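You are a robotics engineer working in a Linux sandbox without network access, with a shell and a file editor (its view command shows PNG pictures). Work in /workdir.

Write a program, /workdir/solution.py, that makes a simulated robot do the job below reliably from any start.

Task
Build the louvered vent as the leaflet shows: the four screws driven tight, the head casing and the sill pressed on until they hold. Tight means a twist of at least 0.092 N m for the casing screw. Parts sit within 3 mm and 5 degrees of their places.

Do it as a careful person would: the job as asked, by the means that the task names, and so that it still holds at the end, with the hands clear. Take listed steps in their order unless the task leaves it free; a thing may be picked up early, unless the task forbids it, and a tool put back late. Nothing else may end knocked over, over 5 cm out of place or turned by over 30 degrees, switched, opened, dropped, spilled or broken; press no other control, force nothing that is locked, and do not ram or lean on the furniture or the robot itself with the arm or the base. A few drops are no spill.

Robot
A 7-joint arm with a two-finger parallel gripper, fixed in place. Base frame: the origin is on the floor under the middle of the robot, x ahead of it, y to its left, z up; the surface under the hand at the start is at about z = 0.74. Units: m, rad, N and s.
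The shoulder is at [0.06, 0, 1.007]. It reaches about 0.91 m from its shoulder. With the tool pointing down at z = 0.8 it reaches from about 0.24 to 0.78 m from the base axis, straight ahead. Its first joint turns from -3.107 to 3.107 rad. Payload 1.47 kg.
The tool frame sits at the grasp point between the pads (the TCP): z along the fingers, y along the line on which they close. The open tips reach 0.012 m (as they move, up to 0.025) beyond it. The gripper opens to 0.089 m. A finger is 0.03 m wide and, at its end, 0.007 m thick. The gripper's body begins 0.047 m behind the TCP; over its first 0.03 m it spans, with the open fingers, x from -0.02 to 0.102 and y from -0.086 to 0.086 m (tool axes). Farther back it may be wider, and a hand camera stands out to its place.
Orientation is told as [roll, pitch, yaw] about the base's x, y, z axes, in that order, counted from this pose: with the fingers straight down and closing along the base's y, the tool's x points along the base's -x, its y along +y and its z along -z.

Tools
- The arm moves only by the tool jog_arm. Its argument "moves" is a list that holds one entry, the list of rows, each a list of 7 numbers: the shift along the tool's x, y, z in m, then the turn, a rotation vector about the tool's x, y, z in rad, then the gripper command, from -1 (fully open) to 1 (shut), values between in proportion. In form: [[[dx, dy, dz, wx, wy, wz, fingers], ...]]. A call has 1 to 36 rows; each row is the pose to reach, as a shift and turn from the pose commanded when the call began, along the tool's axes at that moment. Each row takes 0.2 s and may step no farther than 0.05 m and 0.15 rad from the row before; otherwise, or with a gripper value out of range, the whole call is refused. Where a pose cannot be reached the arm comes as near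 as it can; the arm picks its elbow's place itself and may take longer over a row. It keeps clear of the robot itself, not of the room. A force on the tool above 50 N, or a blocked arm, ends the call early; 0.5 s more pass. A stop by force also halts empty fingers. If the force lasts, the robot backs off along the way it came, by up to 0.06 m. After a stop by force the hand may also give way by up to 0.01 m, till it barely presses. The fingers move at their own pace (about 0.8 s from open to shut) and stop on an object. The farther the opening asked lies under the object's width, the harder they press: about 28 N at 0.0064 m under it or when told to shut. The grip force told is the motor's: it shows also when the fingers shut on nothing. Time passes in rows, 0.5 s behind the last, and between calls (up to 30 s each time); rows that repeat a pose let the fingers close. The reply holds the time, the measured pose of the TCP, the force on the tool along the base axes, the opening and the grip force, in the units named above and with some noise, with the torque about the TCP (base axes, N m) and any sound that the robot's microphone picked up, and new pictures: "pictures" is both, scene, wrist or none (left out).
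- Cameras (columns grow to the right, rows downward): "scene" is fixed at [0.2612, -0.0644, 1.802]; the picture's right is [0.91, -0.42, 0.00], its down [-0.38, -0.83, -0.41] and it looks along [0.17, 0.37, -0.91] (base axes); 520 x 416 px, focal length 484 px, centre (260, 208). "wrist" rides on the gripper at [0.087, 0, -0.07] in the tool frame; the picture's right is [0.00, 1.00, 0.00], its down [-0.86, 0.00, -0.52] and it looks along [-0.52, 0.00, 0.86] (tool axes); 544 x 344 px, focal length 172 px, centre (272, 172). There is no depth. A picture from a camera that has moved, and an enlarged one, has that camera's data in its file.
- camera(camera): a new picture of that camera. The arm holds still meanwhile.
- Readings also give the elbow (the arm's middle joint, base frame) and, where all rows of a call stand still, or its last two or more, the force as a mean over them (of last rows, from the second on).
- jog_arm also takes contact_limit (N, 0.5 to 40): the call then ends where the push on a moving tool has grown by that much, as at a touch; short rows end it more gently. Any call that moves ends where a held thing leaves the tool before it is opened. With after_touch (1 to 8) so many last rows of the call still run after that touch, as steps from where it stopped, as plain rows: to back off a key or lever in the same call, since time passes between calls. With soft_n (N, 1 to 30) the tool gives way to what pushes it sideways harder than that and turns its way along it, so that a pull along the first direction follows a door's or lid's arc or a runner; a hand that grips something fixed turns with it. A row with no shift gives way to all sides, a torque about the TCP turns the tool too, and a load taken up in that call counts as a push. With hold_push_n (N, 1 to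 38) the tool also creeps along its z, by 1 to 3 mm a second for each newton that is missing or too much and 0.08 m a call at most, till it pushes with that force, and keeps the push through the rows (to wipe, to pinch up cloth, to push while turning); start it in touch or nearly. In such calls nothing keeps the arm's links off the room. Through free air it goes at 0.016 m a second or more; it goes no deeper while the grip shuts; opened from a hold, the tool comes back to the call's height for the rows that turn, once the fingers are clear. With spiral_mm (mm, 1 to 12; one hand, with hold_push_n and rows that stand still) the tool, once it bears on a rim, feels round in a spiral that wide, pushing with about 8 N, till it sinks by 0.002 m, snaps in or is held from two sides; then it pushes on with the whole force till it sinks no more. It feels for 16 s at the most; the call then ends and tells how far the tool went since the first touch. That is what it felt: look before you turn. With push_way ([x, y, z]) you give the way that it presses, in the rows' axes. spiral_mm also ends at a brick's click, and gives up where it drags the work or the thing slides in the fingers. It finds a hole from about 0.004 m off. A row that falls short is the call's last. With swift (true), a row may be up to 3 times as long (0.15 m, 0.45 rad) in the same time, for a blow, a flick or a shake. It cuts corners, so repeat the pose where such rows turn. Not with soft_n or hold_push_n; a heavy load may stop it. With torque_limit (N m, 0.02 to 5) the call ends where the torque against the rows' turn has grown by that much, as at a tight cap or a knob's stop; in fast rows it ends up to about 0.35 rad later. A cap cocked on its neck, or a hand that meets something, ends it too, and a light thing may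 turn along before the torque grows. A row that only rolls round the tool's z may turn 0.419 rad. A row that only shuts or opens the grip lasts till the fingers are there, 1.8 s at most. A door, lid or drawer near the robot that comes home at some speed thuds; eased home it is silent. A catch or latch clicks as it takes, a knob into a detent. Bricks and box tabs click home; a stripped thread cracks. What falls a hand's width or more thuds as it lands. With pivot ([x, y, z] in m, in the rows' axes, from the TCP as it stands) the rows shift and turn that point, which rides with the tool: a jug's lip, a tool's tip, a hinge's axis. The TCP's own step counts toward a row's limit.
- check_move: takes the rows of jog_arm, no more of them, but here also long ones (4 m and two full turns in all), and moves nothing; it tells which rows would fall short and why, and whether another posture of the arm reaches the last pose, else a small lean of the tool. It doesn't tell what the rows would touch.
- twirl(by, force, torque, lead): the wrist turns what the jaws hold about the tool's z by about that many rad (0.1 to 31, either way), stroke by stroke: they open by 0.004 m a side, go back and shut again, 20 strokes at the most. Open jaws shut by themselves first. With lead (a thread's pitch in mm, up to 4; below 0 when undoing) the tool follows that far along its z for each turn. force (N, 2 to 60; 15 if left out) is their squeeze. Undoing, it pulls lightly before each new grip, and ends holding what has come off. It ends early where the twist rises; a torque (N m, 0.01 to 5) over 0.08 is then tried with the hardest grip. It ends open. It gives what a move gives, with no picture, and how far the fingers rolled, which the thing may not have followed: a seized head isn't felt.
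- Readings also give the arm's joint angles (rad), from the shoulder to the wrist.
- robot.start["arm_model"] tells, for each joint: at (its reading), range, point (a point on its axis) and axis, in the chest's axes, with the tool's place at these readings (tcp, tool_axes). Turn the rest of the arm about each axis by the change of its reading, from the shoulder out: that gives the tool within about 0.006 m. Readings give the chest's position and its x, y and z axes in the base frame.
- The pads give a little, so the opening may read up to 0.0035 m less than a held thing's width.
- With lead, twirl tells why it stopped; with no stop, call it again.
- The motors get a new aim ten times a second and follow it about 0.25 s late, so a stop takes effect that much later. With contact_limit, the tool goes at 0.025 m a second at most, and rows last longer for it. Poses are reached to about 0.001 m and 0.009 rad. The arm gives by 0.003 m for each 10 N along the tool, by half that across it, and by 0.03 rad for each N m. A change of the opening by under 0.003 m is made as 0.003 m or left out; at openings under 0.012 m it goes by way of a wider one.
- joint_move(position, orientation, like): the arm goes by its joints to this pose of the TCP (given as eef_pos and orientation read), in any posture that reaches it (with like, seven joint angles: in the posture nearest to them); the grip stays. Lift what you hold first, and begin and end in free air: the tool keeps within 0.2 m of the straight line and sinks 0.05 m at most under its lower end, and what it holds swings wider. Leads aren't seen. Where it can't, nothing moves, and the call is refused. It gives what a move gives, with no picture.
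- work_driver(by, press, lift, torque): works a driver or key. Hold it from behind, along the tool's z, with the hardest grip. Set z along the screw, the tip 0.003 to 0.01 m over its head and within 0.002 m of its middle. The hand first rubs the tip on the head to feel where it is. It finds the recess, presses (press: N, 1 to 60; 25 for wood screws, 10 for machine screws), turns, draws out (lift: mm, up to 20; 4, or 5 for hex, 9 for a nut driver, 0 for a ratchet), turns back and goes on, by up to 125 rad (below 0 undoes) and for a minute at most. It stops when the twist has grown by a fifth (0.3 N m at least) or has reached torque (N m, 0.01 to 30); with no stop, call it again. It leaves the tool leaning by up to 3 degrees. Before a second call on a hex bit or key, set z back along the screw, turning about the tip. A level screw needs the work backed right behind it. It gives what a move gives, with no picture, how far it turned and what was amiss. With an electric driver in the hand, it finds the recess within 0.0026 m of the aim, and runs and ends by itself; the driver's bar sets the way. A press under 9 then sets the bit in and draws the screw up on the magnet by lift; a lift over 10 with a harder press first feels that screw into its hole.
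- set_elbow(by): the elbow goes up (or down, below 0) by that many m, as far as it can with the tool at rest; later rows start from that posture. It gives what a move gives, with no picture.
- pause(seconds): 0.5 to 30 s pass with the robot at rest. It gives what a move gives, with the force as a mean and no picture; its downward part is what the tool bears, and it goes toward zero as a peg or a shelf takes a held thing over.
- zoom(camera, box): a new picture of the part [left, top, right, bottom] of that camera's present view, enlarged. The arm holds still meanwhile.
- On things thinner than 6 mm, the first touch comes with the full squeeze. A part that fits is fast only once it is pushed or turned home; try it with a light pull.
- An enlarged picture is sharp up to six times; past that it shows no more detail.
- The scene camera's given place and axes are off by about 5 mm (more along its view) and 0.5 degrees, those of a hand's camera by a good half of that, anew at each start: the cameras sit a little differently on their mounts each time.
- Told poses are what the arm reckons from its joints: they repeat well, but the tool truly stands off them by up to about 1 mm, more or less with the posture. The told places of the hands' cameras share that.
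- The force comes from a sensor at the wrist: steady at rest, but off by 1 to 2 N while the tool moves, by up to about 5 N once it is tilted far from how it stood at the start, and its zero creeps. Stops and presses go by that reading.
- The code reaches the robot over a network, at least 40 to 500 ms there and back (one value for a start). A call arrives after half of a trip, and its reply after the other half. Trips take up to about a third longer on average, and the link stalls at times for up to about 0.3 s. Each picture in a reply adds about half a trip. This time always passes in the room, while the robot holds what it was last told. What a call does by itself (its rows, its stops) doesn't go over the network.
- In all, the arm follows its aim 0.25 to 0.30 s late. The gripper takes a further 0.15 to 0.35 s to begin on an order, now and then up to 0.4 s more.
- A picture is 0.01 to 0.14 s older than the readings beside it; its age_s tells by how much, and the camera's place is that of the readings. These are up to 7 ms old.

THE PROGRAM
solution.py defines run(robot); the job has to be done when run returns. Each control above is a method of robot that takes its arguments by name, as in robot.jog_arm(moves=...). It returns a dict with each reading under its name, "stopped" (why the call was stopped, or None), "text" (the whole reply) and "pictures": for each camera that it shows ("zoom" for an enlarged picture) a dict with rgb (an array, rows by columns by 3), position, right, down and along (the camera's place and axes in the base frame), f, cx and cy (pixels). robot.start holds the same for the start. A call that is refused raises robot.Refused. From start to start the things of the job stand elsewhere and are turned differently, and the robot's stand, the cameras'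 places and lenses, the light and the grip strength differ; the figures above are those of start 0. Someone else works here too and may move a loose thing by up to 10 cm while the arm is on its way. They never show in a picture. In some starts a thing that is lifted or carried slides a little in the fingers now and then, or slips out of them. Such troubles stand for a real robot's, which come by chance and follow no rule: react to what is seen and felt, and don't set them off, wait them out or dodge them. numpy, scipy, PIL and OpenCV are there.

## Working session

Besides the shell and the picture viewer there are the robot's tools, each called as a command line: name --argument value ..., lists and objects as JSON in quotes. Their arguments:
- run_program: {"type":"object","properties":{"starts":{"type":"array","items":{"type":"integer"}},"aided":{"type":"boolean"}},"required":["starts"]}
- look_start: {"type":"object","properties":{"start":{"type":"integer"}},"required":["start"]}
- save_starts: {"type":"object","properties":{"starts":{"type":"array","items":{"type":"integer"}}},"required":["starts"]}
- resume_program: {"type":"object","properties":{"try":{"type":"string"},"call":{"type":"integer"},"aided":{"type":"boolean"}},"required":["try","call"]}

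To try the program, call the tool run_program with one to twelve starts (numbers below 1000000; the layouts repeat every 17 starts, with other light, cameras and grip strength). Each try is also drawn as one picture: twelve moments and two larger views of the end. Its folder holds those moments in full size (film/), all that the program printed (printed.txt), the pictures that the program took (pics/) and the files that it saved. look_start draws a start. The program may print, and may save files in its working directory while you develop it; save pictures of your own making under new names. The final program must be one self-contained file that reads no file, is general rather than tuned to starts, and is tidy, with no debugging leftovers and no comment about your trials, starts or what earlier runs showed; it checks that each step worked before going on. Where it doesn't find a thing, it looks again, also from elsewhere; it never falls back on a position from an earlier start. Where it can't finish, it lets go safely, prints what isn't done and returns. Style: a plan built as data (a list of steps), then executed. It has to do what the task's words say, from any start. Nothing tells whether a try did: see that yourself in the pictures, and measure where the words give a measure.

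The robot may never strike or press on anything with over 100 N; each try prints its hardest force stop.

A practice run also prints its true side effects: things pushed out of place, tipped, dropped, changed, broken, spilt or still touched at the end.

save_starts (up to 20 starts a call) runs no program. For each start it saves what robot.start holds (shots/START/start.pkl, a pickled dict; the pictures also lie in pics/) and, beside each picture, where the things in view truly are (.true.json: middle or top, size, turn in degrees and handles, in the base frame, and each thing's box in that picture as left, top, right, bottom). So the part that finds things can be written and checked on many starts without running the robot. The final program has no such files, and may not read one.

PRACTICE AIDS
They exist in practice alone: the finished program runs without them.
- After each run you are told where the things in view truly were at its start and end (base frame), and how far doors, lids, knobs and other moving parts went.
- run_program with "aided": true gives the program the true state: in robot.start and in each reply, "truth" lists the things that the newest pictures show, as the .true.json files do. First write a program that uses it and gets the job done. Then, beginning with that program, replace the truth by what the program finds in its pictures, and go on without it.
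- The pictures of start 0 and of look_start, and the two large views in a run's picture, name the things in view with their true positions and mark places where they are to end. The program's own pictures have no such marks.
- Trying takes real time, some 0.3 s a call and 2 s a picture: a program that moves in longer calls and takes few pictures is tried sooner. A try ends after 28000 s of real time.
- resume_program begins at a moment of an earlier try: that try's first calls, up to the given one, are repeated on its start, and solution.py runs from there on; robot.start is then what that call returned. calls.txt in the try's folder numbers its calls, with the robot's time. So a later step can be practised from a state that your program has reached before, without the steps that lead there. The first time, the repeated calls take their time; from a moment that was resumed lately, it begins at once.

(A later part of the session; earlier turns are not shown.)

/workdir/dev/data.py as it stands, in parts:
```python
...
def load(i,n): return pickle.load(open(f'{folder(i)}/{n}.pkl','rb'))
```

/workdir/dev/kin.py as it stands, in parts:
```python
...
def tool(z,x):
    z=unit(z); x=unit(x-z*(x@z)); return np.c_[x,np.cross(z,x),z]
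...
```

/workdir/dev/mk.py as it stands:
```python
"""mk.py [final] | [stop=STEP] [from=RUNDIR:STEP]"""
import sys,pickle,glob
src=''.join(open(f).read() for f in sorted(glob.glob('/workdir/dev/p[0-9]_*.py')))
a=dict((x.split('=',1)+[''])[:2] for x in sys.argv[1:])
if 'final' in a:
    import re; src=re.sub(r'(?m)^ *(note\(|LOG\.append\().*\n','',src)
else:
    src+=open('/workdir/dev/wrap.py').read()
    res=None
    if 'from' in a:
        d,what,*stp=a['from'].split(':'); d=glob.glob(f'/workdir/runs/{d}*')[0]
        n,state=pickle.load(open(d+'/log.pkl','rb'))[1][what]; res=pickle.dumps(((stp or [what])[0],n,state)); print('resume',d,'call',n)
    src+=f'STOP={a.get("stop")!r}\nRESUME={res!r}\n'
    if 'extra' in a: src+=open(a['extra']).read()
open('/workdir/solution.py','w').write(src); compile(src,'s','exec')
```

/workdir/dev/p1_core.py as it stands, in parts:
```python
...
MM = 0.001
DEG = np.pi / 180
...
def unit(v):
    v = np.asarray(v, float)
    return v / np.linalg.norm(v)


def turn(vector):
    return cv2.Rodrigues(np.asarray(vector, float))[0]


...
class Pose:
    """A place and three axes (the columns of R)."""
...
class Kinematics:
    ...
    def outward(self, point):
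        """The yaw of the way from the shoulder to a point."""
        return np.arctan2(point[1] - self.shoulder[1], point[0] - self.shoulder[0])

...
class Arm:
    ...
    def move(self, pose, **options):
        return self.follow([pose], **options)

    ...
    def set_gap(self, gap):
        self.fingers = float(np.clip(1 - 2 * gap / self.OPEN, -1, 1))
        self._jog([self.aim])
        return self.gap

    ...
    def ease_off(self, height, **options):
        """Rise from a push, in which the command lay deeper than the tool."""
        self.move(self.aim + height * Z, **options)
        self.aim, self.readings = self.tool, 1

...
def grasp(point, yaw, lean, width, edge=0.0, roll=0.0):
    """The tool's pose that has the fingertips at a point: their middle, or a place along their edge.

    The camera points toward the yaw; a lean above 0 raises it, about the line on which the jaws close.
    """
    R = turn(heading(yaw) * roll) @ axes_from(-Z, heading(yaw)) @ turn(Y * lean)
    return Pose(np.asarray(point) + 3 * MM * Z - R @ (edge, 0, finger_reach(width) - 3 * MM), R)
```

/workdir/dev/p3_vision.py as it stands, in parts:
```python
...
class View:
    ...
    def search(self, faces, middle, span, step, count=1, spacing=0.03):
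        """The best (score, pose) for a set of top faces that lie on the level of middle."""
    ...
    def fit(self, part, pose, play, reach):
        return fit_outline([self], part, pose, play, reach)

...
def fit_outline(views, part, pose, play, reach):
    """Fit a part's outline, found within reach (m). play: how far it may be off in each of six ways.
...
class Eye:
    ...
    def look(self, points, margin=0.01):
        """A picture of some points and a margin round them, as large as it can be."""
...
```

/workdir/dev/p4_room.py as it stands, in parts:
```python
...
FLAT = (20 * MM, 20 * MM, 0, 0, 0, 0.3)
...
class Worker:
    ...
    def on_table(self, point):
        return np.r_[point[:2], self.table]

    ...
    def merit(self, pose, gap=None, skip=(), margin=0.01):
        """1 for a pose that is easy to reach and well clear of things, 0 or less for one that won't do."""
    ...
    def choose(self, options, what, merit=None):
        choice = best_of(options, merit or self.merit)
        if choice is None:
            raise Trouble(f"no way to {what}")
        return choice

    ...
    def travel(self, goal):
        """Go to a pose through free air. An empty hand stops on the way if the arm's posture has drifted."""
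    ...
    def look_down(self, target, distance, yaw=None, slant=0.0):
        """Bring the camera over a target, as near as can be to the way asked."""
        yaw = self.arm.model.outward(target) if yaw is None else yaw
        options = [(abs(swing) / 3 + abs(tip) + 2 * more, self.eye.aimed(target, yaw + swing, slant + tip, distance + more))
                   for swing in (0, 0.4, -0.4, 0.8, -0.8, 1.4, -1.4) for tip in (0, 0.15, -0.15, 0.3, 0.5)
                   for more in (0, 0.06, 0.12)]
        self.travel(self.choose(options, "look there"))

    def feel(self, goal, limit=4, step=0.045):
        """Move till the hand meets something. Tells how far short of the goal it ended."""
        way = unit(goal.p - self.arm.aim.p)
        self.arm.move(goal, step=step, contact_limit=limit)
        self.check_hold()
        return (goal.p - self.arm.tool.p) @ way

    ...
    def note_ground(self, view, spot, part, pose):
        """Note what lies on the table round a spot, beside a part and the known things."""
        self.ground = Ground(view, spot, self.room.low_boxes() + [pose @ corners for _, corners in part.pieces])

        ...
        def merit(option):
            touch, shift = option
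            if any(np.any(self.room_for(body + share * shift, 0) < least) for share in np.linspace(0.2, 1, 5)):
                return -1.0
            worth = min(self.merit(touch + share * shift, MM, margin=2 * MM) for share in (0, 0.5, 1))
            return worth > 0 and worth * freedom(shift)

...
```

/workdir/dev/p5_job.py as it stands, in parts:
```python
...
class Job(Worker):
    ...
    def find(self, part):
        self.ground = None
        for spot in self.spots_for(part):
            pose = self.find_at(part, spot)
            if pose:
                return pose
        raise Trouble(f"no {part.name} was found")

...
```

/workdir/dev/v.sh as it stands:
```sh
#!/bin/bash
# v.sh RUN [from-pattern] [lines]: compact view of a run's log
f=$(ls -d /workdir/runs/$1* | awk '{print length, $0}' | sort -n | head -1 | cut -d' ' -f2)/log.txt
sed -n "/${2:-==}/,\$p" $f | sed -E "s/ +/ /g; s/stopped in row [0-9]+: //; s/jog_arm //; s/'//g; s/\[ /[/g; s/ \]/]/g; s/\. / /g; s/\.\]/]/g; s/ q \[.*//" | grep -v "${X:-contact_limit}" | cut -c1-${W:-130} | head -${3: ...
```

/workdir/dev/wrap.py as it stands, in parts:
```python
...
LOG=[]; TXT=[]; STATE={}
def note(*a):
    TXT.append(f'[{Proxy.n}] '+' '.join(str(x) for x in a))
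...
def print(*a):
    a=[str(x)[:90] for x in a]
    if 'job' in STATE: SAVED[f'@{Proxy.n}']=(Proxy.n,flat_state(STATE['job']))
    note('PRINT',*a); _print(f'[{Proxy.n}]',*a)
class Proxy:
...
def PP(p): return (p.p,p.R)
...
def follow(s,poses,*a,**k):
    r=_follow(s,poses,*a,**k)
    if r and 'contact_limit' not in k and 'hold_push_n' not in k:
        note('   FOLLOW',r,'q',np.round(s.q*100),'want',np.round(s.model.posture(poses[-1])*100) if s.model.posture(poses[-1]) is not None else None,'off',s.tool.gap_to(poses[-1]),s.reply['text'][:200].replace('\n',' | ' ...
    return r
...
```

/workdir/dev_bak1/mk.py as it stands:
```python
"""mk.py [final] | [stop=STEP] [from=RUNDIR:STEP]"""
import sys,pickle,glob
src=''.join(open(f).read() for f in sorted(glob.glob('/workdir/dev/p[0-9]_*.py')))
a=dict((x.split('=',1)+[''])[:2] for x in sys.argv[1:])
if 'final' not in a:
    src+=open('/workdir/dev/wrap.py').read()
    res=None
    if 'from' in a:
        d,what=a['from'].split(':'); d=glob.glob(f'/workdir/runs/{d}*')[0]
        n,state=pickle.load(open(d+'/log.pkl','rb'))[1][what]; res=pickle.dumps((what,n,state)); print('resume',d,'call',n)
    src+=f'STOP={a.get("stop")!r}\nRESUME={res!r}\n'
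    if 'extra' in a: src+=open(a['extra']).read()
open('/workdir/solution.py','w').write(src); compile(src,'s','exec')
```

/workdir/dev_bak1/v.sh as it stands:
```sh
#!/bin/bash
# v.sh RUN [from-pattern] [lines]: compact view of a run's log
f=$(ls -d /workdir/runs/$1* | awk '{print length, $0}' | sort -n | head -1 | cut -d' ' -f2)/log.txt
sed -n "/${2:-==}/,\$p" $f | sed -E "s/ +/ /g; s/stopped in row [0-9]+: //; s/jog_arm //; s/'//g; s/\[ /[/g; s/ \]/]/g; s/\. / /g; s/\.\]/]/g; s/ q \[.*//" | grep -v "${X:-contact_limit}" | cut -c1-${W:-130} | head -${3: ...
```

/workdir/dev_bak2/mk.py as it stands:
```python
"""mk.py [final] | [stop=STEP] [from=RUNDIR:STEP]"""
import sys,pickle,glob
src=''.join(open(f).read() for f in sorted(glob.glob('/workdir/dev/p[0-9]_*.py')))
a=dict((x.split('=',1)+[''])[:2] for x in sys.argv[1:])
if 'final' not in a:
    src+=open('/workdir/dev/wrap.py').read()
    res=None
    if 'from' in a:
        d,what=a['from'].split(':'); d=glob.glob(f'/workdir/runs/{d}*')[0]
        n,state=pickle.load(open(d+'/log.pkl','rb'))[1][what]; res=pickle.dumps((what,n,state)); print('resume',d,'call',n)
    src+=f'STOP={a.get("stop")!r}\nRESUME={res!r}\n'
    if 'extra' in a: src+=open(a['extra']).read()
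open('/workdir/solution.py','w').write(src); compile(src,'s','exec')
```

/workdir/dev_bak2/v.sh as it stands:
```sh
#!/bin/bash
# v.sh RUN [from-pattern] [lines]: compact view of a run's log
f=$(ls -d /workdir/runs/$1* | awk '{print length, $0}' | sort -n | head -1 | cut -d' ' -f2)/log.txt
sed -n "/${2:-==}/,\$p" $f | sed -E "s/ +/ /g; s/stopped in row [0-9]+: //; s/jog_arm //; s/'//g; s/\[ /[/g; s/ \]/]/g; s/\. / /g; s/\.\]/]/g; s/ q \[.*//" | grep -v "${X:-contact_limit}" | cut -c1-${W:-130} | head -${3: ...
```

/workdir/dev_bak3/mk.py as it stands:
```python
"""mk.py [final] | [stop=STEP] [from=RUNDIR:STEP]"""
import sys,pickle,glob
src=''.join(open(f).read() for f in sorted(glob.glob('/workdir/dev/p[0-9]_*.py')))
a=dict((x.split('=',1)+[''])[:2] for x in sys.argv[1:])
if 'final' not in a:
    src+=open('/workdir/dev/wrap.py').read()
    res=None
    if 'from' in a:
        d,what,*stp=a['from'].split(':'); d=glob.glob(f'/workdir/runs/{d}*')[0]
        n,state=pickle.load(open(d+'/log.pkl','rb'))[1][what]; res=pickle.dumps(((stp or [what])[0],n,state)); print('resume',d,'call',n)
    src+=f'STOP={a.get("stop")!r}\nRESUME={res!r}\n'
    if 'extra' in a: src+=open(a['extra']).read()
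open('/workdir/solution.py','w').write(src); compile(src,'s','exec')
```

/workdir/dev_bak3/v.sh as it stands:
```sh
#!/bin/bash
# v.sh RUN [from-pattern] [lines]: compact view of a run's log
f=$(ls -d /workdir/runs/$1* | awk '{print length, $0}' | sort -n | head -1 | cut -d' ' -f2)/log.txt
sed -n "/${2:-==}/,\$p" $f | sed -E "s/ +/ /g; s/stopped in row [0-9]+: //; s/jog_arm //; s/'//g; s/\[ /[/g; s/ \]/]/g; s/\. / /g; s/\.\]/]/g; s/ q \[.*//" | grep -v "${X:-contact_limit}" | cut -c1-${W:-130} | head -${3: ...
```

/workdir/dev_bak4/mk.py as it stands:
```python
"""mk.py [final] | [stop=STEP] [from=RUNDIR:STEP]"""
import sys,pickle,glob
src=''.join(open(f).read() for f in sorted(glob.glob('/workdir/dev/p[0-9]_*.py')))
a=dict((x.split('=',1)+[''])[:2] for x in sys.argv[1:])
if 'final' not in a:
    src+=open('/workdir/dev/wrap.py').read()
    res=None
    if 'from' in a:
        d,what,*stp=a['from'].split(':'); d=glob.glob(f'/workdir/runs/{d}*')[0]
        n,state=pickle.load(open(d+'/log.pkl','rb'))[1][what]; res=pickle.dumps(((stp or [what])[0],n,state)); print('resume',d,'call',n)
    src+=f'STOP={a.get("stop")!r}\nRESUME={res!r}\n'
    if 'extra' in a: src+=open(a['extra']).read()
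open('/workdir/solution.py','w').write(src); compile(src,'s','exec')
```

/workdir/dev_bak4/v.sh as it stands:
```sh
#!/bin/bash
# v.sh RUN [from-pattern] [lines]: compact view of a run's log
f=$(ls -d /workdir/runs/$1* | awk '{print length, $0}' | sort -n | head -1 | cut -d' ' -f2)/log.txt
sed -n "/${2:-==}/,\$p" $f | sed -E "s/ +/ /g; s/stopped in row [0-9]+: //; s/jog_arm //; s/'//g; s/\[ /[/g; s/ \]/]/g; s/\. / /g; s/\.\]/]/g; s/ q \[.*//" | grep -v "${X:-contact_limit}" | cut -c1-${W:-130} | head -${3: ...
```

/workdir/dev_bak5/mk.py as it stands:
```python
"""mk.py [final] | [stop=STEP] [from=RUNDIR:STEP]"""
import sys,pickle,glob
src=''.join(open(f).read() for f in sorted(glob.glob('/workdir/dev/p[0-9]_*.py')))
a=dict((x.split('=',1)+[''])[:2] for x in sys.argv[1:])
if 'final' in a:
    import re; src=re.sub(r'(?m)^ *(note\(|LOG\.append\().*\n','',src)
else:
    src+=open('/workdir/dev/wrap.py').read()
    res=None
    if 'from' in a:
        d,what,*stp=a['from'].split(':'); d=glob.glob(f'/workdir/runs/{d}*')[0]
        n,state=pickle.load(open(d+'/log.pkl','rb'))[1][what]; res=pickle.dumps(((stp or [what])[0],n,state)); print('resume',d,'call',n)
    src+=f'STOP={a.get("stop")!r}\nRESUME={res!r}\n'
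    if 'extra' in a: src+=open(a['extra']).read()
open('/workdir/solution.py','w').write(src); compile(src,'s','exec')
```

```bash
cd /workdir/dev; for r in /workdir/runs/069_*; do echo "$(basename $r) clicks $(grep -c 'heard: click' $r/log.txt) snaps $(grep -c 'snap' $r/log.txt) $(grep -E '\] press|SPIRAL' $r/log.txt | sed -E 's/^\[[0-9]+\] +//; s/(\.[0-9])[0-9]+/\1/g; s/ +/ /g; s/True.*//' | tr '\n' '|')"; done; W=150 ./v.sh 069_start65 "== far side" 32; W=150 ./v.sh 069_start66 "== near side" 14;  W=150 ./v.sh 069_start69 "== far side" 14
```

```text
069_start63 clicks 4 snaps 2 SPIRAL 0.0 [0.7 0.2 0.1]|SPIRAL 1.4 [ 0.3 -0.6 1.5]|press 0.7 |SPIRAL 1.5 [-0. -1.7 1.5]|press 0.3 |
069_start64 clicks 4 snaps 2 SPIRAL 0.7 [-0.3 -0.7 0.8]|SPIRAL 0.9 [ 0.7 -0.6 0.9]|SPIRAL 1.2 [ 1.4 -0.9 1.2]|press 1.0 |SPIRAL 1.7 [ 1.3 -0.6 1.8]|press 1.1 |
069_start65 clicks 4 snaps 2 SPIRAL 0.7 [-0. -3.7 0.7]|press 0.9 |press 0.9 |
069_start66 clicks 4 snaps 2 SPIRAL 1.6 [-1.3 0.3 1.7]|press 1.0 |SPIRAL 1.7 [ 0.2 -1.1 1.7]|press 1.1 |
069_start67 clicks 4 snaps 2 SPIRAL 1.5 [ 0.3 -1.3 1.6]|press 0.6 |press 0.6 |
069_start68 clicks 4 snaps 2 SPIRAL 1.2 [ 0.2 -1.3 1.2]|press 1.2 |press 1.1 |
069_start69 clicks 5 snaps 2 press 1.1 |SPIRAL 1.0 [0.8 0. 1. ]|press 1.1 |
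069_start70 clicks 4 snaps 2 SPIRAL -0.1 [ 1. -0.7 -0.1]|SPIRAL 1.9 [ 1.4 -3.7 1.9]|press 0.9 |press 1.0 |
069_start71 clicks 4 snaps 2 SPIRAL 0.3 [-0.1 -1.7 0.3]|press 0.4 |SPIRAL 1.5 [ 0.1 -1.4 1.5]|press 0.6 |
069_start72 clicks 4 snaps 2 press 1.2 |press 1.0 |
069_start73 clicks 4 snaps 2 press 1.5 |SPIRAL 2.0 [ 1. -0.8 2.1]|press 1.7 |
069_start74 clicks 4 snaps 2 press 1.0 |press 0.8 |
[214] == far side casing t 452.4
[216] search cream [(0.75, -32, -124), (0.75, 21, -224)]
[218] search cream [(0.69, -32, -124), (0.58, -68, -126), (0.57, 4, -122)]
[219] fit side casing share 1.00 at [-32.3 -124.7 0] d [0.4 0.4 0] [0 0 0.5]
[219] fit side casing share 1.00 at [-32.3 -124.7 0] d [-0.4 -0.4 0] [0 0 0.5]
[223] fit side casing share 0.84 at [-31.9 -124.9 0] d [0.3 -0.3 0] [0 0 -0]
[225] feel short 3.6 tcp [-72.3 -126.9 32.5]
[226] PRINT far side casing: the fingers missed the side casing
[229] search cream [(0.73, -32, -125), (0.61, -68, -127), (0.60, 4, -123)]
[230] fit side casing share 1.00 at [-32.2 -124.9 0] d [-0 0.2 0] [0 0 0.5]
[230] fit side casing share 1.00 at [-32.2 -124.9 0] d [0 -0.2 0] [0 0 0.5]
[234] fit side casing share 0.73 at [-32.6 -124.9 0] d [-0.3 0 0] [0 0 -0]
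[236] feel short 3.7 tcp [-92.7 -128.2 32.6]
[237] PRINT far side casing: the fingers missed the side casing
[240] search cream [(0.67, -32, -125), (0.57, -68, -127), (0.55, 4, -123)]
[241] fit side casing share 1.00 at [-32.1 -124.9 0] d [-0.1 0 0] [0 0 0.5]
[241] fit side casing share 1.00 at [-32.1 -124.9 0] d [0.1 -0 0] [0 0 0.5]
[242] SLIDE [0.9 -15 0] [-129.2 -0 25] 1.0
[245] fit side casing share 0.97 at [-31.9 -124.8 0] d [0.2 0.2 0] [0 0 0]
[247] feel short -0.3 tcp [-160.8 -132.9 24.6]
[248] shut side casing True 32.0 tool z [-0 -0 -100]
[249] feel short 0.1 tcp [-159.7 -147.7 25.1]
[253] search cream [(0.77, -31, -140), (0.64, 5, -138), (0.64, -67, -143)]
[254] fit side casing share 1.00 at [-31.3 -139.6 0] d [0.4 -0.8 0] [0 0 0.4]
[254] fit side casing share 1.00 at [-31.3 -139.6 0] d [-0.4 0.8 0] [0 0 0.4]
[258] fit side casing share 0.98 at [-31 -139.4 0] d [0.3 0.3 0] [0 0 -0]
[260] feel short -0.1 tcp [-15.8 -139 28.8]
[261] shut side casing True 32.0 tool z [0 -0 -100]
[266] feel short 8.8 tcp [-15 70.2 85.3]
[272] == check the far side casing t 556.4
[274] hole [-105.4 74 63]
[276] hole [104.4 74.2 63]
[254] == near side casing t 495.1
[256] search cream [(0.74, 30, -127), (0.63, -3, -124), (0.62, 63, -130)]
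[257] fit side casing share 0.89 at [28.9 -127.4 0] d [0.9 0.5 0] [0 0 -1.6]
[257] fit side casing share 0.89 at [28.9 -127.4 0] d [-0.9 -0.5 0] [0 0 -1.6]
[261] fit side casing share 0.95 at [28.7 -126.2 0] d [-0.3 1.2 0] [0 0 -0.1]
[263] feel short 3.4 tcp [14 -125.2 32.4]
[264] PRINT near side casing: the fingers missed the side casing
[267] search cream [(0.75, 29, -127), (0.64, -4, -124), (0.62, 62, -130)]
[268] fit side casing share 0.91 at [28.9 -127.3 0] d [0 -0.1 0] [0 0 -1.6]
[268] fit side casing share 0.91 at [28.9 -127.3 0] d [-0 0.1 0] [0 0 -1.6]
[272] fit side casing share 1.00 at [28.6 -127 0] d [-0.3 0.3 0] [0 0 0]
[274] feel short -0.1 tcp [88.4 -131.5 24.9]
[275] shut side casing True 32.1 tool z [-0 -0 -100]
[279] feel short 2.3 tcp [60 -73.8 75.2]
[218] == far side casing t 514.3
[220] search cream [(0.74, 66, -133), (0.73, -2, -230)]
[222] search cream [(0.72, 66, -133), (0.61, 32, -133), (0.57, 100, -133)]
[223] fit side casing share 0.82 at [64.8 -133.8 0] d [1 1 0] [0 0 1.2]
[223] fit side casing share 0.82 at [64.8 -133.8 0] d [-1 -1 0] [0 0 1.2]
[227] fit side casing share 1.00 at [64.4 -133.2 0] d [-0.3 0.6 0] [0 0 -0]
[229] feel short 12.5 tcp [79.2 -132.8 37.5]
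[230] PRINT far side casing: the fingers missed the side casing
[233] search cream [(0.70, 16, -166), (0.60, -20, -168), (0.59, 50, -166)]
[234] fit side casing share 0.71 at [15.9 -166.9 0] d [0.1 1.3 0] [0 0 -1.3]
[234] fit side casing share 0.71 at [15.9 -166.9 0] d [-0.1 -1.3 0] [0 0 -1.3]
[238] fit side casing share 1.00 at [15.4 -165.9 0] d [0.5 -1 0] [0 0 -0]
[240] feel short -0.3 tcp [0.2 -166.6 24.7]
[241] shut side casing True 31.9 tool z [0 0 -100]
```

```bash
cd /workdir/dev; W=150 ./v.sh 069_start70 "== put the driver" 50; grep -E "BIT" /workdir/runs/069_start70/log.txt | cut -c1-120
```

```text
[663] == put the driver back t 1136.5
[666] feel short 70.0 tcp [296.7 146.8 214]
[669] feel short 71.0 tcp [297.9 148.9 215]
[672] feel short 70.8 tcp [295.4 149.7 214.8]
[675] feel short 65.5 tcp [293.9 147.9 209.5]
[678] feel short 60.9 tcp [294.2 145.5 204.9]
[681] feel short 60.8 tcp [295.3 144.9 204.8]
[684] feel short 70.9 tcp [298.5 147.3 214.9]
[685] PRINT put the driver back: the driver does not go into its stand
[689] feel short 63.5 tcp [294.7 147.2 207.5]
[692] feel short 70.6 tcp [299.6 150.9 214.6]
[695] feel short 70.8 tcp [296.7 152.6 214.8]
[698] feel short 70.8 tcp [293.8 151.1 214.8]
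[701] feel short 70.8 tcp [291.3 150.1 214.8]
[704] feel short 26.2 tcp [291.7 146.5 170.2]
[706] == sill t 1198.3
[709] search dark [(0.51, 372, -74), (0.40, 368, -103)]
[711] search dark [(0.62, 372, -74), (0.50, 368, -103), (0.46, 374, -42)]
[712] fit sill share 0.71 at [372 -74.6 0] d [-0.9 0 0] [0 0 0.8]
[712] fit sill share 0.71 at [372 -74.6 0] d [0.9 -0 0] [0 0 0.8]
[716] fit sill share 0.83 at [371.9 -75 0] d [-0.4 0.1 0] [0 0 0.1]
[718] feel short -0.1 tcp [377.4 -15.8 37.4]
[719] shut sill True 22.8 tool z [3 30 -95]
[723] feel short 8.7 tcp [-155.7 59.4 94.1]
[728] {hold_push_n: 10, spiral_mm: 4} stop: it sank and bears again, or is held from two sides; the commanded pose is now the measured one [] F [0.6, 
[728] SPIRAL 1.9010302700512849 [1.4 -3.7 1.9]
[733] feel short 8.9 tcp [-155.6 -0.4 102.9]
[734] {hold_push_n: 24} stop: [heard: snap] F [-6.4, -9.3, 23.7] M [-0.33, 0.33, 0.04] gap 0.0 z 0.8409
[734] press 0.926986345382904 True -0.00037768054111742
[735] FOLLOW fell short
[735] == head casing t 1250.6
[737] search cream [(0.64, 275, -35), (0.18, 272, 81)]
[739] search cream [(0.61, 275, -35), (0.20, 141, -80), (0.18, 275, -150)]
[740] fit head casing share 0.95 at [275.3 -36 0] d [0.6 0.7 0] [0 0 -1.6]
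[740] fit head casing share 0.40 at [276.2 -36 0] d [-0.6 -1.6 0] [0 0 -1.6]
[744] fit head casing share 0.90 at [275.1 -35.7 0] d [-0.3 -0.2 0] [0 0 0.1]
[746] feel short -0.0 tcp [275.7 -27.7 26.1]
[747] shut head casing True 41.5 tool z [0 -0 -100]
[751] feel short 14.3 tcp [165.6 8.6 88.4]
[765] feel short 9.0 tcp [156.2 -0.2 106]
[766] {hold_push_n: 24} stop: [heard: snap] F [-10.0, -5.4, 23.1] M [-0.25, 0.48, 0.0] gap 0.0 z 0.844
[766] press 1.0236136589966744 True -0.000277680541117431
[767] FOLLOW fell short
[767] == stand clear t 1294.7
[769] PRINT The vent is built.
[586]    BIT 0.79724294 [ 1.   0.8 -0. ] [  4.5   0.8 139.8]
[604]    BIT 0.3914275 [-1.6  0.8 -0. ] [  4.5   0.8 140.1]
[606]    BIT 0.36879033 [-0.8  0.6  0. ] [  4.5   0.8 140.1]
[625]    BIT 0.40517288 [-0.4  1.  -0. ] [  4.5   0.8 139.9]
[627]    BIT 0.3927022 [-0.2  1.   0. ] [  4.5   0.8 139.9]
[646]    BIT 0.38448158 [-0.6 -0.2  0. ] [  4.5   0.8 140. ]
[648]    BIT 0.38954574 [-0.6  0.8  0. ] [  4.5   0.8 140. ]
```

```bash
cd /workdir/dev; grep -n -B3 -A2 "heard: click" /workdir/runs/069_start69/log.txt | sed -E 's/ +/ /g; s/, .push_way[^}]*//' | cut -c1-170 | head -40; cat /workdir/runs/069_*/log.txt | grep BIT | awk '{print $3}' | sort -n | awk '{printf "%.2f ",$1}'
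```

```text
259-[459] jog_arm {'hold_push_n': 8} stop: [] F [0.1, -1.0, 3.9] M [-0.14, 0.13, 0.04] gap 0.042 z 1.0077
260-[460] jog_arm {'hold_push_n': 10} stop: [] F [-0.5, -0.8, 5.1] M [-0.13, 0.09, 0.04] gap 0.042 z 1.0031
261-[461] jog_arm {'hold_push_n': 10} stop: [] F [-0.4, -1.8, 7.4] M [-0.17, 0.09, 0.35] gap 0.042 z 0.9992
262:[462] jog_arm {'hold_push_n': 10} stop: ['heard: click'] F [-0.1, -1.1, 6.2] M [-0.19, 0.11, 0.4] gap 0.042 z 0.9992
263-[462] FREE 10.0 39.0
264-[463] FREE 5.9 38.0
--
279-[480] jog_arm {'hold_push_n': 8} stop: [] F [0.0, -1.1, 3.8] M [-0.3, 0.13, -0.01] gap 0.042 z 1.0083
280-[481] jog_arm {'hold_push_n': 10} stop: [] F [0.0, -1.2, 5.3] M [-0.3, 0.18, -0.01] gap 0.042 z 1.0043
281-[482] jog_arm {'hold_push_n': 10} stop: [] F [0.1, -1.6, 6.1] M [-0.34, 0.12, 0.02] gap 0.042 z 0.9992
282:[483] jog_arm {'hold_push_n': 10} stop: ['heard: click'] F [0.2, -1.7, 6.3] M [-0.34, 0.04, 0.41] gap 0.042 z 0.9991
283-[483] FREE 9.8 43.99999999999999
284-[484] FREE 5.4 42.00000000000001
--
300-[502] jog_arm {'hold_push_n': 8} stop: [] F [0.2, -1.6, 3.9] M [-0.19, 0.1, 0.01] gap 0.042 z 1.0071
301-[503] jog_arm {'hold_push_n': 10} stop: [] F [0.0, -1.3, 4.6] M [-0.26, 0.19, -0.02] gap 0.042 z 1.0026
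302-[504] jog_arm {'hold_push_n': 10} stop: [] F [0.4, -1.8, 6.6] M [-0.39, 0.12, 0.49] gap 0.042 z 0.9992
303:[505] jog_arm {'hold_push_n': 10} stop: ['heard: click'] F [0.1, -1.7, 8.1] M [-0.37, 0.17, 0.37] gap 0.042 z 0.9991
304-[505] FREE 11.8 39.0
305-[506] FREE 5.1 38.0
--
330-[532] jog_arm {'hold_push_n': 8} stop: [] F [-1.1, -0.6, 3.9] M [-0.18, 0.41, -0.02] gap 0.042 z 1.0077
331-[533] jog_arm {'hold_push_n': 10} stop: [] F [-1.2, -0.9, 4.7] M [-0.19, 0.43, -0.01] gap 0.042 z 1.0032
332-[534] jog_arm {'hold_push_n': 10} stop: [] F [-0.9, -1.1, 6.4] M [-0.18, 0.39, 0.37] gap 0.042 z 0.999
333:[535] jog_arm {'hold_push_n': 10} stop: ['heard: click'] F [-1.2, -1.5, 7.2] M [-0.28, 0.4, 0.43] gap 0.042 z 0.999
334-[535] FREE 10.9 45.0
335:[536] jog_arm {} stop: ['heard: click'] F [-0.3, 0.3, -0.7] M [-0.11, 0.18, 0.47] gap 0.042 z 0.9991
336-[536] FREE 3.0 49.0
337-[537] FREE -1.5 42.00000000000001
0.37 0.38 0.39 0.39 0.39 0.41 0.62 0.62 0.63 0.64 0.64 0.64 0.65 0.65 0.65 0.66 0.66 0.67 0.67 0.67 0.67 0.68 0.68 0.68 0.69 0.70 0.70 0.70 0.70 0.70 0.70 0.71 0.72 0.73 0.73 0.73 0.75 0.75 0.79 0.80 0.80 0.81 0.81 0.81 0.82 0.82 0.82 0.83 0.85 0.86 0.88 
```

```bash
cd /workdir/dev; cat > t60.py <<'EOF'
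import glob,re,pickle,numpy as np
for d in sorted(glob.glob('/workdir/runs/0[4-9]*')):
    try: L=open(d+'/log.txt').read().split('\n')
    except: continue
    if 'DROPPED' in '\n'.join(L): continue
    try: calls=open(d+'/calls.txt').read().split('\n')
    except: calls=[]
    for i,l in enumerate(L):
        if 'PRINT' in l and 'slipped' in l:
            n=int(re.match(r'\[(\d+)',l)[1])
            j=max(k for k in range(i) if ' shut ' in L[k] and 'True' in L[k]) if any(' shut ' in x and 'True' in x for x in L[:i]) else None
            if j is None: continue
            m=int(re.match(r'\[(\d+)',L[j])[1])
            t=[x for x in L[:j] if 'feel short' in x][-1]; p0=np.array(re.search(r'tcp \[([^\]]*)\]',t)[1].split(),float)
            S=pickle.load(open(d+'/log.pkl','rb'))[1].get(f'@{n}')
            if not S: continue
            job=S[1][2]; tool=job['arm'][2]['tool'][2]; fr=job['frame'][2]
            p1=(tool['p']-fr['p'])@fr['R']*1000
            print(d[-11:],l.split('PRINT')[1][:22],'calls',n-m,'from',p0.round(),'moved',(p1-p0).round(),round(np.linalg.norm(p1-p0)))
EOF
python3 t60.py; sed -n 1,4p /workdir/runs/069_start64/calls.txt | cut -c1-200
```

```text
/053_start1  slat 9: the slat slip calls 2 from [-295. -176.   62.] moved [ 0. -0. 82.] 82
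058_start32  stand screw 3: the sc calls 2 from [487. -70.  27.] moved [-370.   10.   99.] 383
061_start34  near side casing: the calls 1 from [ -19. -230.   24.] moved [ 0.  0. 60.] 60
061_start34  set the head casing o calls 1 from [ 253. -105.   27.] moved [ 1.  0. 60.] 60
061_start38  slat 2: the slat slip calls 1 from [-297.   19.   61.] moved [ 0.  0. 83.] 83
061_start38  put the driver back:  calls 159 from [252.  50. 202.] moved [ 2.  0. 98.] 98
061_start38  set the sill on: the  calls 2 from [ 351. -101.   35.] moved [-47.  11. 265.] 269
061_start40  set the head casing o calls 2 from [ 275. -108.   26.] moved [-60.  62.  99.] 131
061_start46  stand screw 4: the sc calls 2 from [ 389. -211.   25.] moved [-0. -4. 50.] 50
061_start46  set the sill on: the  calls 1 from [ 331. -116.   34.] moved [-0. -0. 60.] 60
066_start51  near side casing: the calls 2 from [ -19. -231.   25.] moved [-1.  0. 60.] 60
066_start60  stand screw 4: the sc calls 1 from [314. -10.  25.] moved [-0. -1.  9.] 9
069_start64  slat 4: the slat slip calls 1 from [-295.  -38.   61.] moved [-0.  0. 83.] 83
069_start66  stand screw 3: the sc calls 3 from [365. -30.  26.] moved [116. -28.  49.] 129
069_start70  near side casing: the calls 1 from [ -71. -231.   25.] moved [-0.  1. 60.] 60
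1 5.8 s jog_arm
2 5.9 s camera
3 7.9 s jog_arm
4 8.0 s zoom
```

```bash
cd /workdir/dev; cat > x_r.py <<'EOF'
def rolls_of(part, pose, table):
    """The poses in which a bar may rest on the table where it lies."""
    middle=pose@part.middle; out=[]
    for quarter in range(4):
        R=turn(Z*pose.yaw)@turn(X*quarter*np.pi/2)
        out.append(Pose(np.r_[middle[:2],table+part.half[2-quarter%2]],R)@Pose(-part.middle))
    return out
def roll(s,part,pose,way):
    corners=pose@part.corners; middle=pose@part.middle
    edge=s.on_table(middle+((corners-middle)@way).max()*way)
    arm=(corners[:,2].max()-s.table)*Z-9*MM*way
    axis=np.cross(Z,way)
    path=[edge+turn(axis*a*DEG)@arm+7*MM*way for a in range(0,71,3)]
    yaw=s.choose([(0,pose.yaw),(0,pose.yaw+np.pi)],'roll',lambda yaw:min(s.merit(grasp(p,yaw,0,0),MM,['table']) for p in path[::23]))
    poses=[grasp(p,yaw,0,0) for p in path]
    s.arm.set_gap(0)
    s.travel(poses[0]+0.02*Z)
    short=s.feel(poses[0]-5*MM*Z,2,2*MM)-5*MM
    s.arm.follow([p+short*Z for p in poses[1:]],hold_push_n=4)
    note('ROLL',short*1000,s.arm.force,(s.arm.tool.p-poses[-1].p)*1000)
    s.arm.move(s.arm.aim+0.012*way+0.005*Z)
    s.arm.ease_off(0.04)
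def fe(s,part,u,yaws):
    pose=s.find(part)
    for k in range(5):
        spot=s.on_table(pose@part.middle); s.arm.set_gap(0.085); views=[]; outward=s.arm.model.outward(spot)
        s.ground=None
        for swing, slant in ((0, 35), (80, 35), (-80, 35), (0, 0)):
            s.look_down(spot + 0.03 * Z, 0.3, outward + swing * DEG, slant * DEG)
            views.append(s.eye.look(spot + 0.03 * Z, 0.085 + part.half[0]))
        t=[t for t in Proxy.truth if 'sill' in t['name']]
        note('TRUE',t)
        score,flat=views[-1].search(part.faces,spot,0.15,3*MM)[0]
        flat=views[-1].fit(part,flat,FLAT,9*MM)[0]
        LOG.append(dict(kind='rolls',n=Proxy.n,pose=PP(flat),table=s.table))
        fits=[fit_outline(views,part,p,(5*MM,5*MM,5*MM,0,0.05,0.05),4*MM) for p in rolls_of(part,flat,s.table)]
        note('ROLLS',[f'{f[1]:.2f}' for f in fits])
        pose=rolls_of(part,flat,s.table)[k%4]
        s.note_ground(views[-1],spot,part,pose)
        if k==0: way0=-s.frame.y
        way=unit(np.cross(Z,pose.x)); way=way*np.sign(way@s.frame.x)*(1 if k<2 else -1)
        roll(s,part,pose,way)
        pose=pose+0.025*way
    raise SystemExit
PLAN=[(p[0],fe,*p[2:]) if p[0]=='sill' else p for p in PLAN]
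EOF
python3 mk.py "from=069_start74:sill" extra=x_r.py
```

```text
resume /workdir/runs/069_start74 call 541
```

resume_program --try "069_start74" --call 541 --aided true

```text
start 74: the program ran to its end; ended at 1396 s after 158 calls; force stops 0; side effects: none; picture: runs/070_start74/film.png
truly, at the start (base frame, m): louver slat middle [0.091, 0.515, 0.774], turned 45.0 degrees; louver slat middle [0.11, 0.535, 0.774], turned 45.0 degrees; louver slat middle [0.13, 0.554, 0.774], turned 45.0 degrees; louver slat middle [0.15, 0.574, 0.774], turned 45.0 degrees; louver slat middle [0.17, 0.594, 0.774], turned 45.0 degrees; louver slat middle [0.19, 0.614, 0.774], turned 45.0 degrees; louver slat middle [0.209, 0.634, 0.774], turned 45.0 degrees; louver slat middle [0.229, 0.653, 0.774], turned 45.0 degrees; louver slat middle [0.249, 0.673, 0.774], turned 45.0 degrees; side casing middle [0.197, 0.334, 0.746], turned -47.0 degrees; side casing middle [0.365, 0.277, 0.746], turned -50.0 degrees; head casing middle [0.54, 0.151, 0.755], turned -43.0 degrees; dark sill middle [0.56, 0.09, 0.753], turned -46.0 degrees
truly, at the end (base frame, m): louver slat middle [0.349, 0.508, 0.767], turned -45.0 degrees; louver slat middle [0.507, 0.349, 0.767], turned -45.0 degrees; louver slat middle [0.487, 0.368, 0.767], turned -45.0 degrees; louver slat middle [0.467, 0.388, 0.767], turned -45.0 degrees; louver slat middle [0.448, 0.408, 0.767], turned -45.0 degrees; louver slat middle [0.428, 0.427, 0.767], turned -45.0 degrees; louver slat middle [0.408, 0.447, 0.767], turned -45.0 degrees; louver slat middle [0.388, 0.467, 0.767], turned -45.0 degrees; louver slat middle [0.369, 0.487, 0.767], turned -45.0 degrees; side casing middle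 [0.481, 0.48, 0.796], turned -45.0 degrees; side casing middle [0.375, 0.376, 0.796], turned 135.0 degrees; head casing middle [0.54, 0.151, 0.755], turned -43.0 degrees; dark sill middle [0.56, 0.09, 0.753], turned -46.0 degrees; casing screw middle [0.449, 0.301, 0.793], turned 14.0 degrees; electric cross screwdriver middle [0.706, 0.298, 0.899], turned -23.0 degrees; way bar (green end pushed in: it drives in; red: o middle [0.705, 0.294, 0.848], slid to 0.005 (shut -0.005, open 0.005)
truly, parts that move: electric cross screwdriver shaft turns from 0 (shut) to 360 (open) degrees: -7597.2 at the start, -7597.2 to -7597.2 on the way, -7597.2 at the end; way bar (green end pushed in: it drives in; red: o slides from -5 (shut) to 5 (open) mm: 5 at the start, 5 to 5 on the way, 5 at the end
[558] sill: no way to roll
[575] sill: no way to roll
[595] sill: no way to roll
[617] sill: no way to roll
[635] sill: no way to roll
[657] sill: no way to roll
[675] sill: no way to roll
[697] sill: no way to roll
[699] Not done: sill, head casing, stand clear
```

```bash
cd /workdir/dev; X="fit\|search\|contact_l" W=330 ./v.sh 070 "== sill" 40
```

```text
[541] == sill t None
[558] TRUE [{name: dark sill, centre: [0.56, 0.09, 0.753], size: [0.023, 0.196, 0.027], yaw: -46.0, tilt: 0, foot_top_z: [0.74, 0.767]}]
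[558] ROLLS [0.88, 0.58, 0.81, 0.58]
[558] PRINT sill: no way to roll
[575] TRUE [{name: dark sill, centre: [0.56, 0.09, 0.753], size: [0.023, 0.196, 0.027], yaw: -46.0, tilt: 0, foot_top_z: [0.74, 0.767]}]
[575] ROLLS [0.93, 0.82, 0.83, 0.64]
[575] PRINT sill: no way to roll
[593] UNWIND [0.8 -0.4 -0.6 2.5 -0.4 0.6 0.3] [0.2 -0.3 0 2.5 0 0.6 -0] took 1.7000000000000455
[595] TRUE [{name: dark sill, centre: [0.56, 0.09, 0.753], size: [0.023, 0.196, 0.027], yaw: -46.0, tilt: 0, foot_top_z: [0.74, 0.767]}]
[595] ROLLS [0.91, 0.79, 0.88, 0.58]
[595] PRINT sill: no way to roll
[604] UNWIND [-0.1 -0.1 1 2.5 -1.2 1.1 2.4] [0.9 -0 0 2.5 -1.2 1.1 2.4] took 2.099999999999909
[612] UNWIND [1.4 0.6 -0.6 1.7 -0.6 1.4 2.2] [0.9 0.5 -0 1.7 -0.8 1.6 2.4] took 1.7000000000000455
[617] TRUE [{name: dark sill, centre: [0.56, 0.09, 0.753], size: [0.023, 0.196, 0.027], yaw: -46.0, tilt: 0, foot_top_z: [0.74, 0.767]}]
[617] ROLLS [0.90, 0.77, 0.83, 0.64]
[617] PRINT sill: no way to roll
[635] TRUE [{name: dark sill, centre: [0.56, 0.09, 0.753], size: [0.023, 0.196, 0.027], yaw: -46.0, tilt: 0, foot_top_z: [0.74, 0.767]}]
[635] ROLLS [0.94, 0.73, 0.85, 0.58]
[635] PRINT sill: no way to roll
[644] UNWIND [0.3 -0.1 0.6 2.5 -1.2 1.1 2.4] [0.9 -0.1 0 2.5 -1.2 1.1 2.4] took 1.599999999999909
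[653] UNWIND [1.4 0.6 -0.6 1.7 -0.6 1.4 2.2] [0.9 0.5 -0 1.7 -0.8 1.6 2.4] took 1.7000000000000455
[657] TRUE [{name: dark sill, centre: [0.56, 0.09, 0.753], size: [0.023, 0.196, 0.027], yaw: -46.0, tilt: 0, foot_top_z: [0.74, 0.767]}]
[657] ROLLS [0.92, 0.70, 0.86, 0.53]
[657] PRINT sill: no way to roll
[675] TRUE [{name: dark sill, centre: [0.56, 0.09, 0.753], size: [0.023, 0.196, 0.027], yaw: -46.0, tilt: 0, foot_top_z: [0.74, 0.767]}]
[675] ROLLS [0.91, 0.78, 0.83, 0.66]
[675] PRINT sill: no way to roll
[684] UNWIND [0.3 -0.1 0.6 2.5 -1.2 1.1 2.4] [0.8 -0 0.1 2.5 -1.2 1.1 2.4] took 1.7000000000000455
[692] UNWIND [1.4 0.6 -0.6 1.7 -0.6 1.4 2.2] [0.9 0.5 -0 1.7 -0.8 1.6 2.4] took 1.7000000000000455
[697] TRUE [{name: dark sill, centre: [0.56, 0.09, 0.753], size: [0.023, 0.196, 0.027], yaw: -46.0, tilt: 0, foot_top_z: [0.74, 0.767]}]
[697] ROLLS [0.89, 0.67, 0.82, 0.62]
[697] PRINT sill: no way to roll
[699] PRINT Not done: sill, head casing, stand clear
```

```bash
cd /workdir/dev; sed -i "s/MM,\['table'\]) for p in path/MM,['table','litter']) for p in path/; s/way=way\*np.sign(way@s.frame.x)\*(1 if k<2 else -1)/way=way*np.sign(way@s.frame.x)*(1 if k in (0,1) else -1)/" x_r.py; python3 mk.py "from=069_start74:sill" extra=x_r.py
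```

```text
resume /workdir/runs/069_start74 call 541
```

resume_program --try "069_start74" --call 541 --aided true

```text
start 74: the program ran to its end; ended at 1317 s after 101 calls; force stops 0; side effects: none; picture: runs/071_start74/film.png
truly, at the start (base frame, m): louver slat middle [0.091, 0.515, 0.774], turned 45.0 degrees; louver slat middle [0.11, 0.535, 0.774], turned 45.0 degrees; louver slat middle [0.13, 0.554, 0.774], turned 45.0 degrees; louver slat middle [0.15, 0.574, 0.774], turned 45.0 degrees; louver slat middle [0.17, 0.594, 0.774], turned 45.0 degrees; louver slat middle [0.19, 0.614, 0.774], turned 45.0 degrees; louver slat middle [0.209, 0.634, 0.774], turned 45.0 degrees; louver slat middle [0.229, 0.653, 0.774], turned 45.0 degrees; louver slat middle [0.249, 0.673, 0.774], turned 45.0 degrees; side casing middle [0.197, 0.334, 0.746], turned -47.0 degrees; side casing middle [0.365, 0.277, 0.746], turned -50.0 degrees; head casing middle [0.54, 0.151, 0.755], turned -43.0 degrees; dark sill middle [0.56, 0.09, 0.753], turned -46.0 degrees
truly, at the end (base frame, m): louver slat middle [0.349, 0.508, 0.767], turned -45.0 degrees; louver slat middle [0.507, 0.349, 0.767], turned -45.0 degrees; louver slat middle [0.487, 0.368, 0.767], turned -45.0 degrees; louver slat middle [0.467, 0.388, 0.767], turned -45.0 degrees; louver slat middle [0.448, 0.408, 0.767], turned -45.0 degrees; louver slat middle [0.428, 0.427, 0.767], turned -45.0 degrees; louver slat middle [0.408, 0.447, 0.767], turned -45.0 degrees; louver slat middle [0.388, 0.467, 0.767], turned -45.0 degrees; louver slat middle [0.369, 0.487, 0.767], turned -45.0 degrees; side casing middle [0.481, 0.48, 0.796], turned -45.0 degrees; side casing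 middle [0.375, 0.376, 0.796], turned 135.0 degrees; head casing middle [0.531, 0.166, 0.755], turned -51.0 degrees; dark sill middle [0.543, 0.117, 0.751], turned 123.0 degrees; casing screw middle [0.449, 0.301, 0.793], turned 14.0 degrees; electric cross screwdriver middle [0.706, 0.298, 0.899], turned -23.0 degrees; tool block middle [0.746, 0.283, 0.775], turned -23.0 degrees
truly, parts that move: way bar (green end pushed in: it drives in; red: o slides from -5 (shut) to 5 (open) mm: 5 at the start, 5 to 5 on the way, 5 at the end; electric cross screwdriver shaft turns from 0 (shut) to 360 (open) degrees: -7597.2 at the start, -7597.2 to -7597.2 on the way, -7597.2 at the end
[642] exit
```

```bash
cd /workdir/dev; X="fit\|search\|contact_l\|UNWIND\|FOLLOW" W=230 ./v.sh 071 "== sill" 40
```

```text
[541] == sill t None
[558] TRUE [{name: dark sill, centre: [0.56, 0.09, 0.753], size: [0.023, 0.196, 0.027], yaw: -46.0, tilt: 0, foot_top_z: [0.74, 0.767]}]
[558] ROLLS [0.92, 0.74, 0.78, 0.53]
[561] feel short 4.6 tcp [342.4 -145.7 51.6]
[562] {hold_push_n: 4} stop: [] F [0.7, -0.3, -0.1] M [0.05, 0.1, -0.01] gap 0.0 z 0.7739
[562] ROLL -0.39166799901156535 [0.7 -0.3 -0.1] [-0.4 0.2 -8.9]
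[578] TRUE [{name: dark sill, centre: [0.569, 0.083, 0.754], size: [0.023, 0.196, 0.027], yaw: 130.0, tilt: 132, foot_top_z: [0.737, 0.772]}]
[578] ROLLS [0.67, 0.69, 0.67, 0.68]
[581] feel short 6.0 tcp [354.5 -148.7 49]
[582] {hold_push_n: 4} stop: [] F [-10.0, 4.9, 6.7] M [0.07, 0.07, -0.01] gap 0.0 z 0.7643
[582] ROLL 1.0150024655376935 [-10 4.9 6.7] [-3.4 5.1 -17]
[598] TRUE []
[598] ROLLS [0.84, 0.78, 0.93, 0.85]
[601] feel short 4.7 tcp [339.3 -143.7 51.7]
[602] {hold_push_n: 4} stop: [] F [-0.7, -2.3, 5.1] M [0.02, 0.05, 0.02] gap 0.0 z 0.7642
[602] ROLL -0.2918929853805994 [-0.7 -2.3 5.1] [0.7 -0.7 -18.6]
[617] TRUE [{name: dark sill, centre: [0.566, 0.087, 0.751], size: [0.023, 0.196, 0.027], yaw: 128.0, tilt: 90, foot_top_z: [0.74, 0.763]}]
[617] ROLLS [0.68, 0.93, 0.76, 0.64]
[620] feel short 4.8 tcp [327.4 -144.9 47.8]
[621] {hold_push_n: 4} stop: [] F [0.7, -0.1, -0.1] M [0.02, 0.1, 0.01] gap 0.0 z 0.7656
[621] ROLL -0.18717934875196568 [0.7 -0.1 -0.1] [0.1 0.1 -15.7]
[636] TRUE [{name: dark sill, centre: [0.567, 0.087, 0.751], size: [0.023, 0.196, 0.027], yaw: 128.0, tilt: 90, foot_top_z: [0.74, 0.763]}]
[636] ROLLS [0.71, 0.93, 0.78, 0.62]
[639] feel short 0.5 tcp [330.3 -144.9 47.5]
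[640] {hold_push_n: 4} stop: [] F [1.9, -2.1, 6.3] M [-0.04, 0.1, 0.01] gap 0.0 z 0.7872
[640] ROLL -4.492172465685844 [1.9 -2.1 6.3] [2.2 -0.9 4.4]
[642] PRINT exit
```

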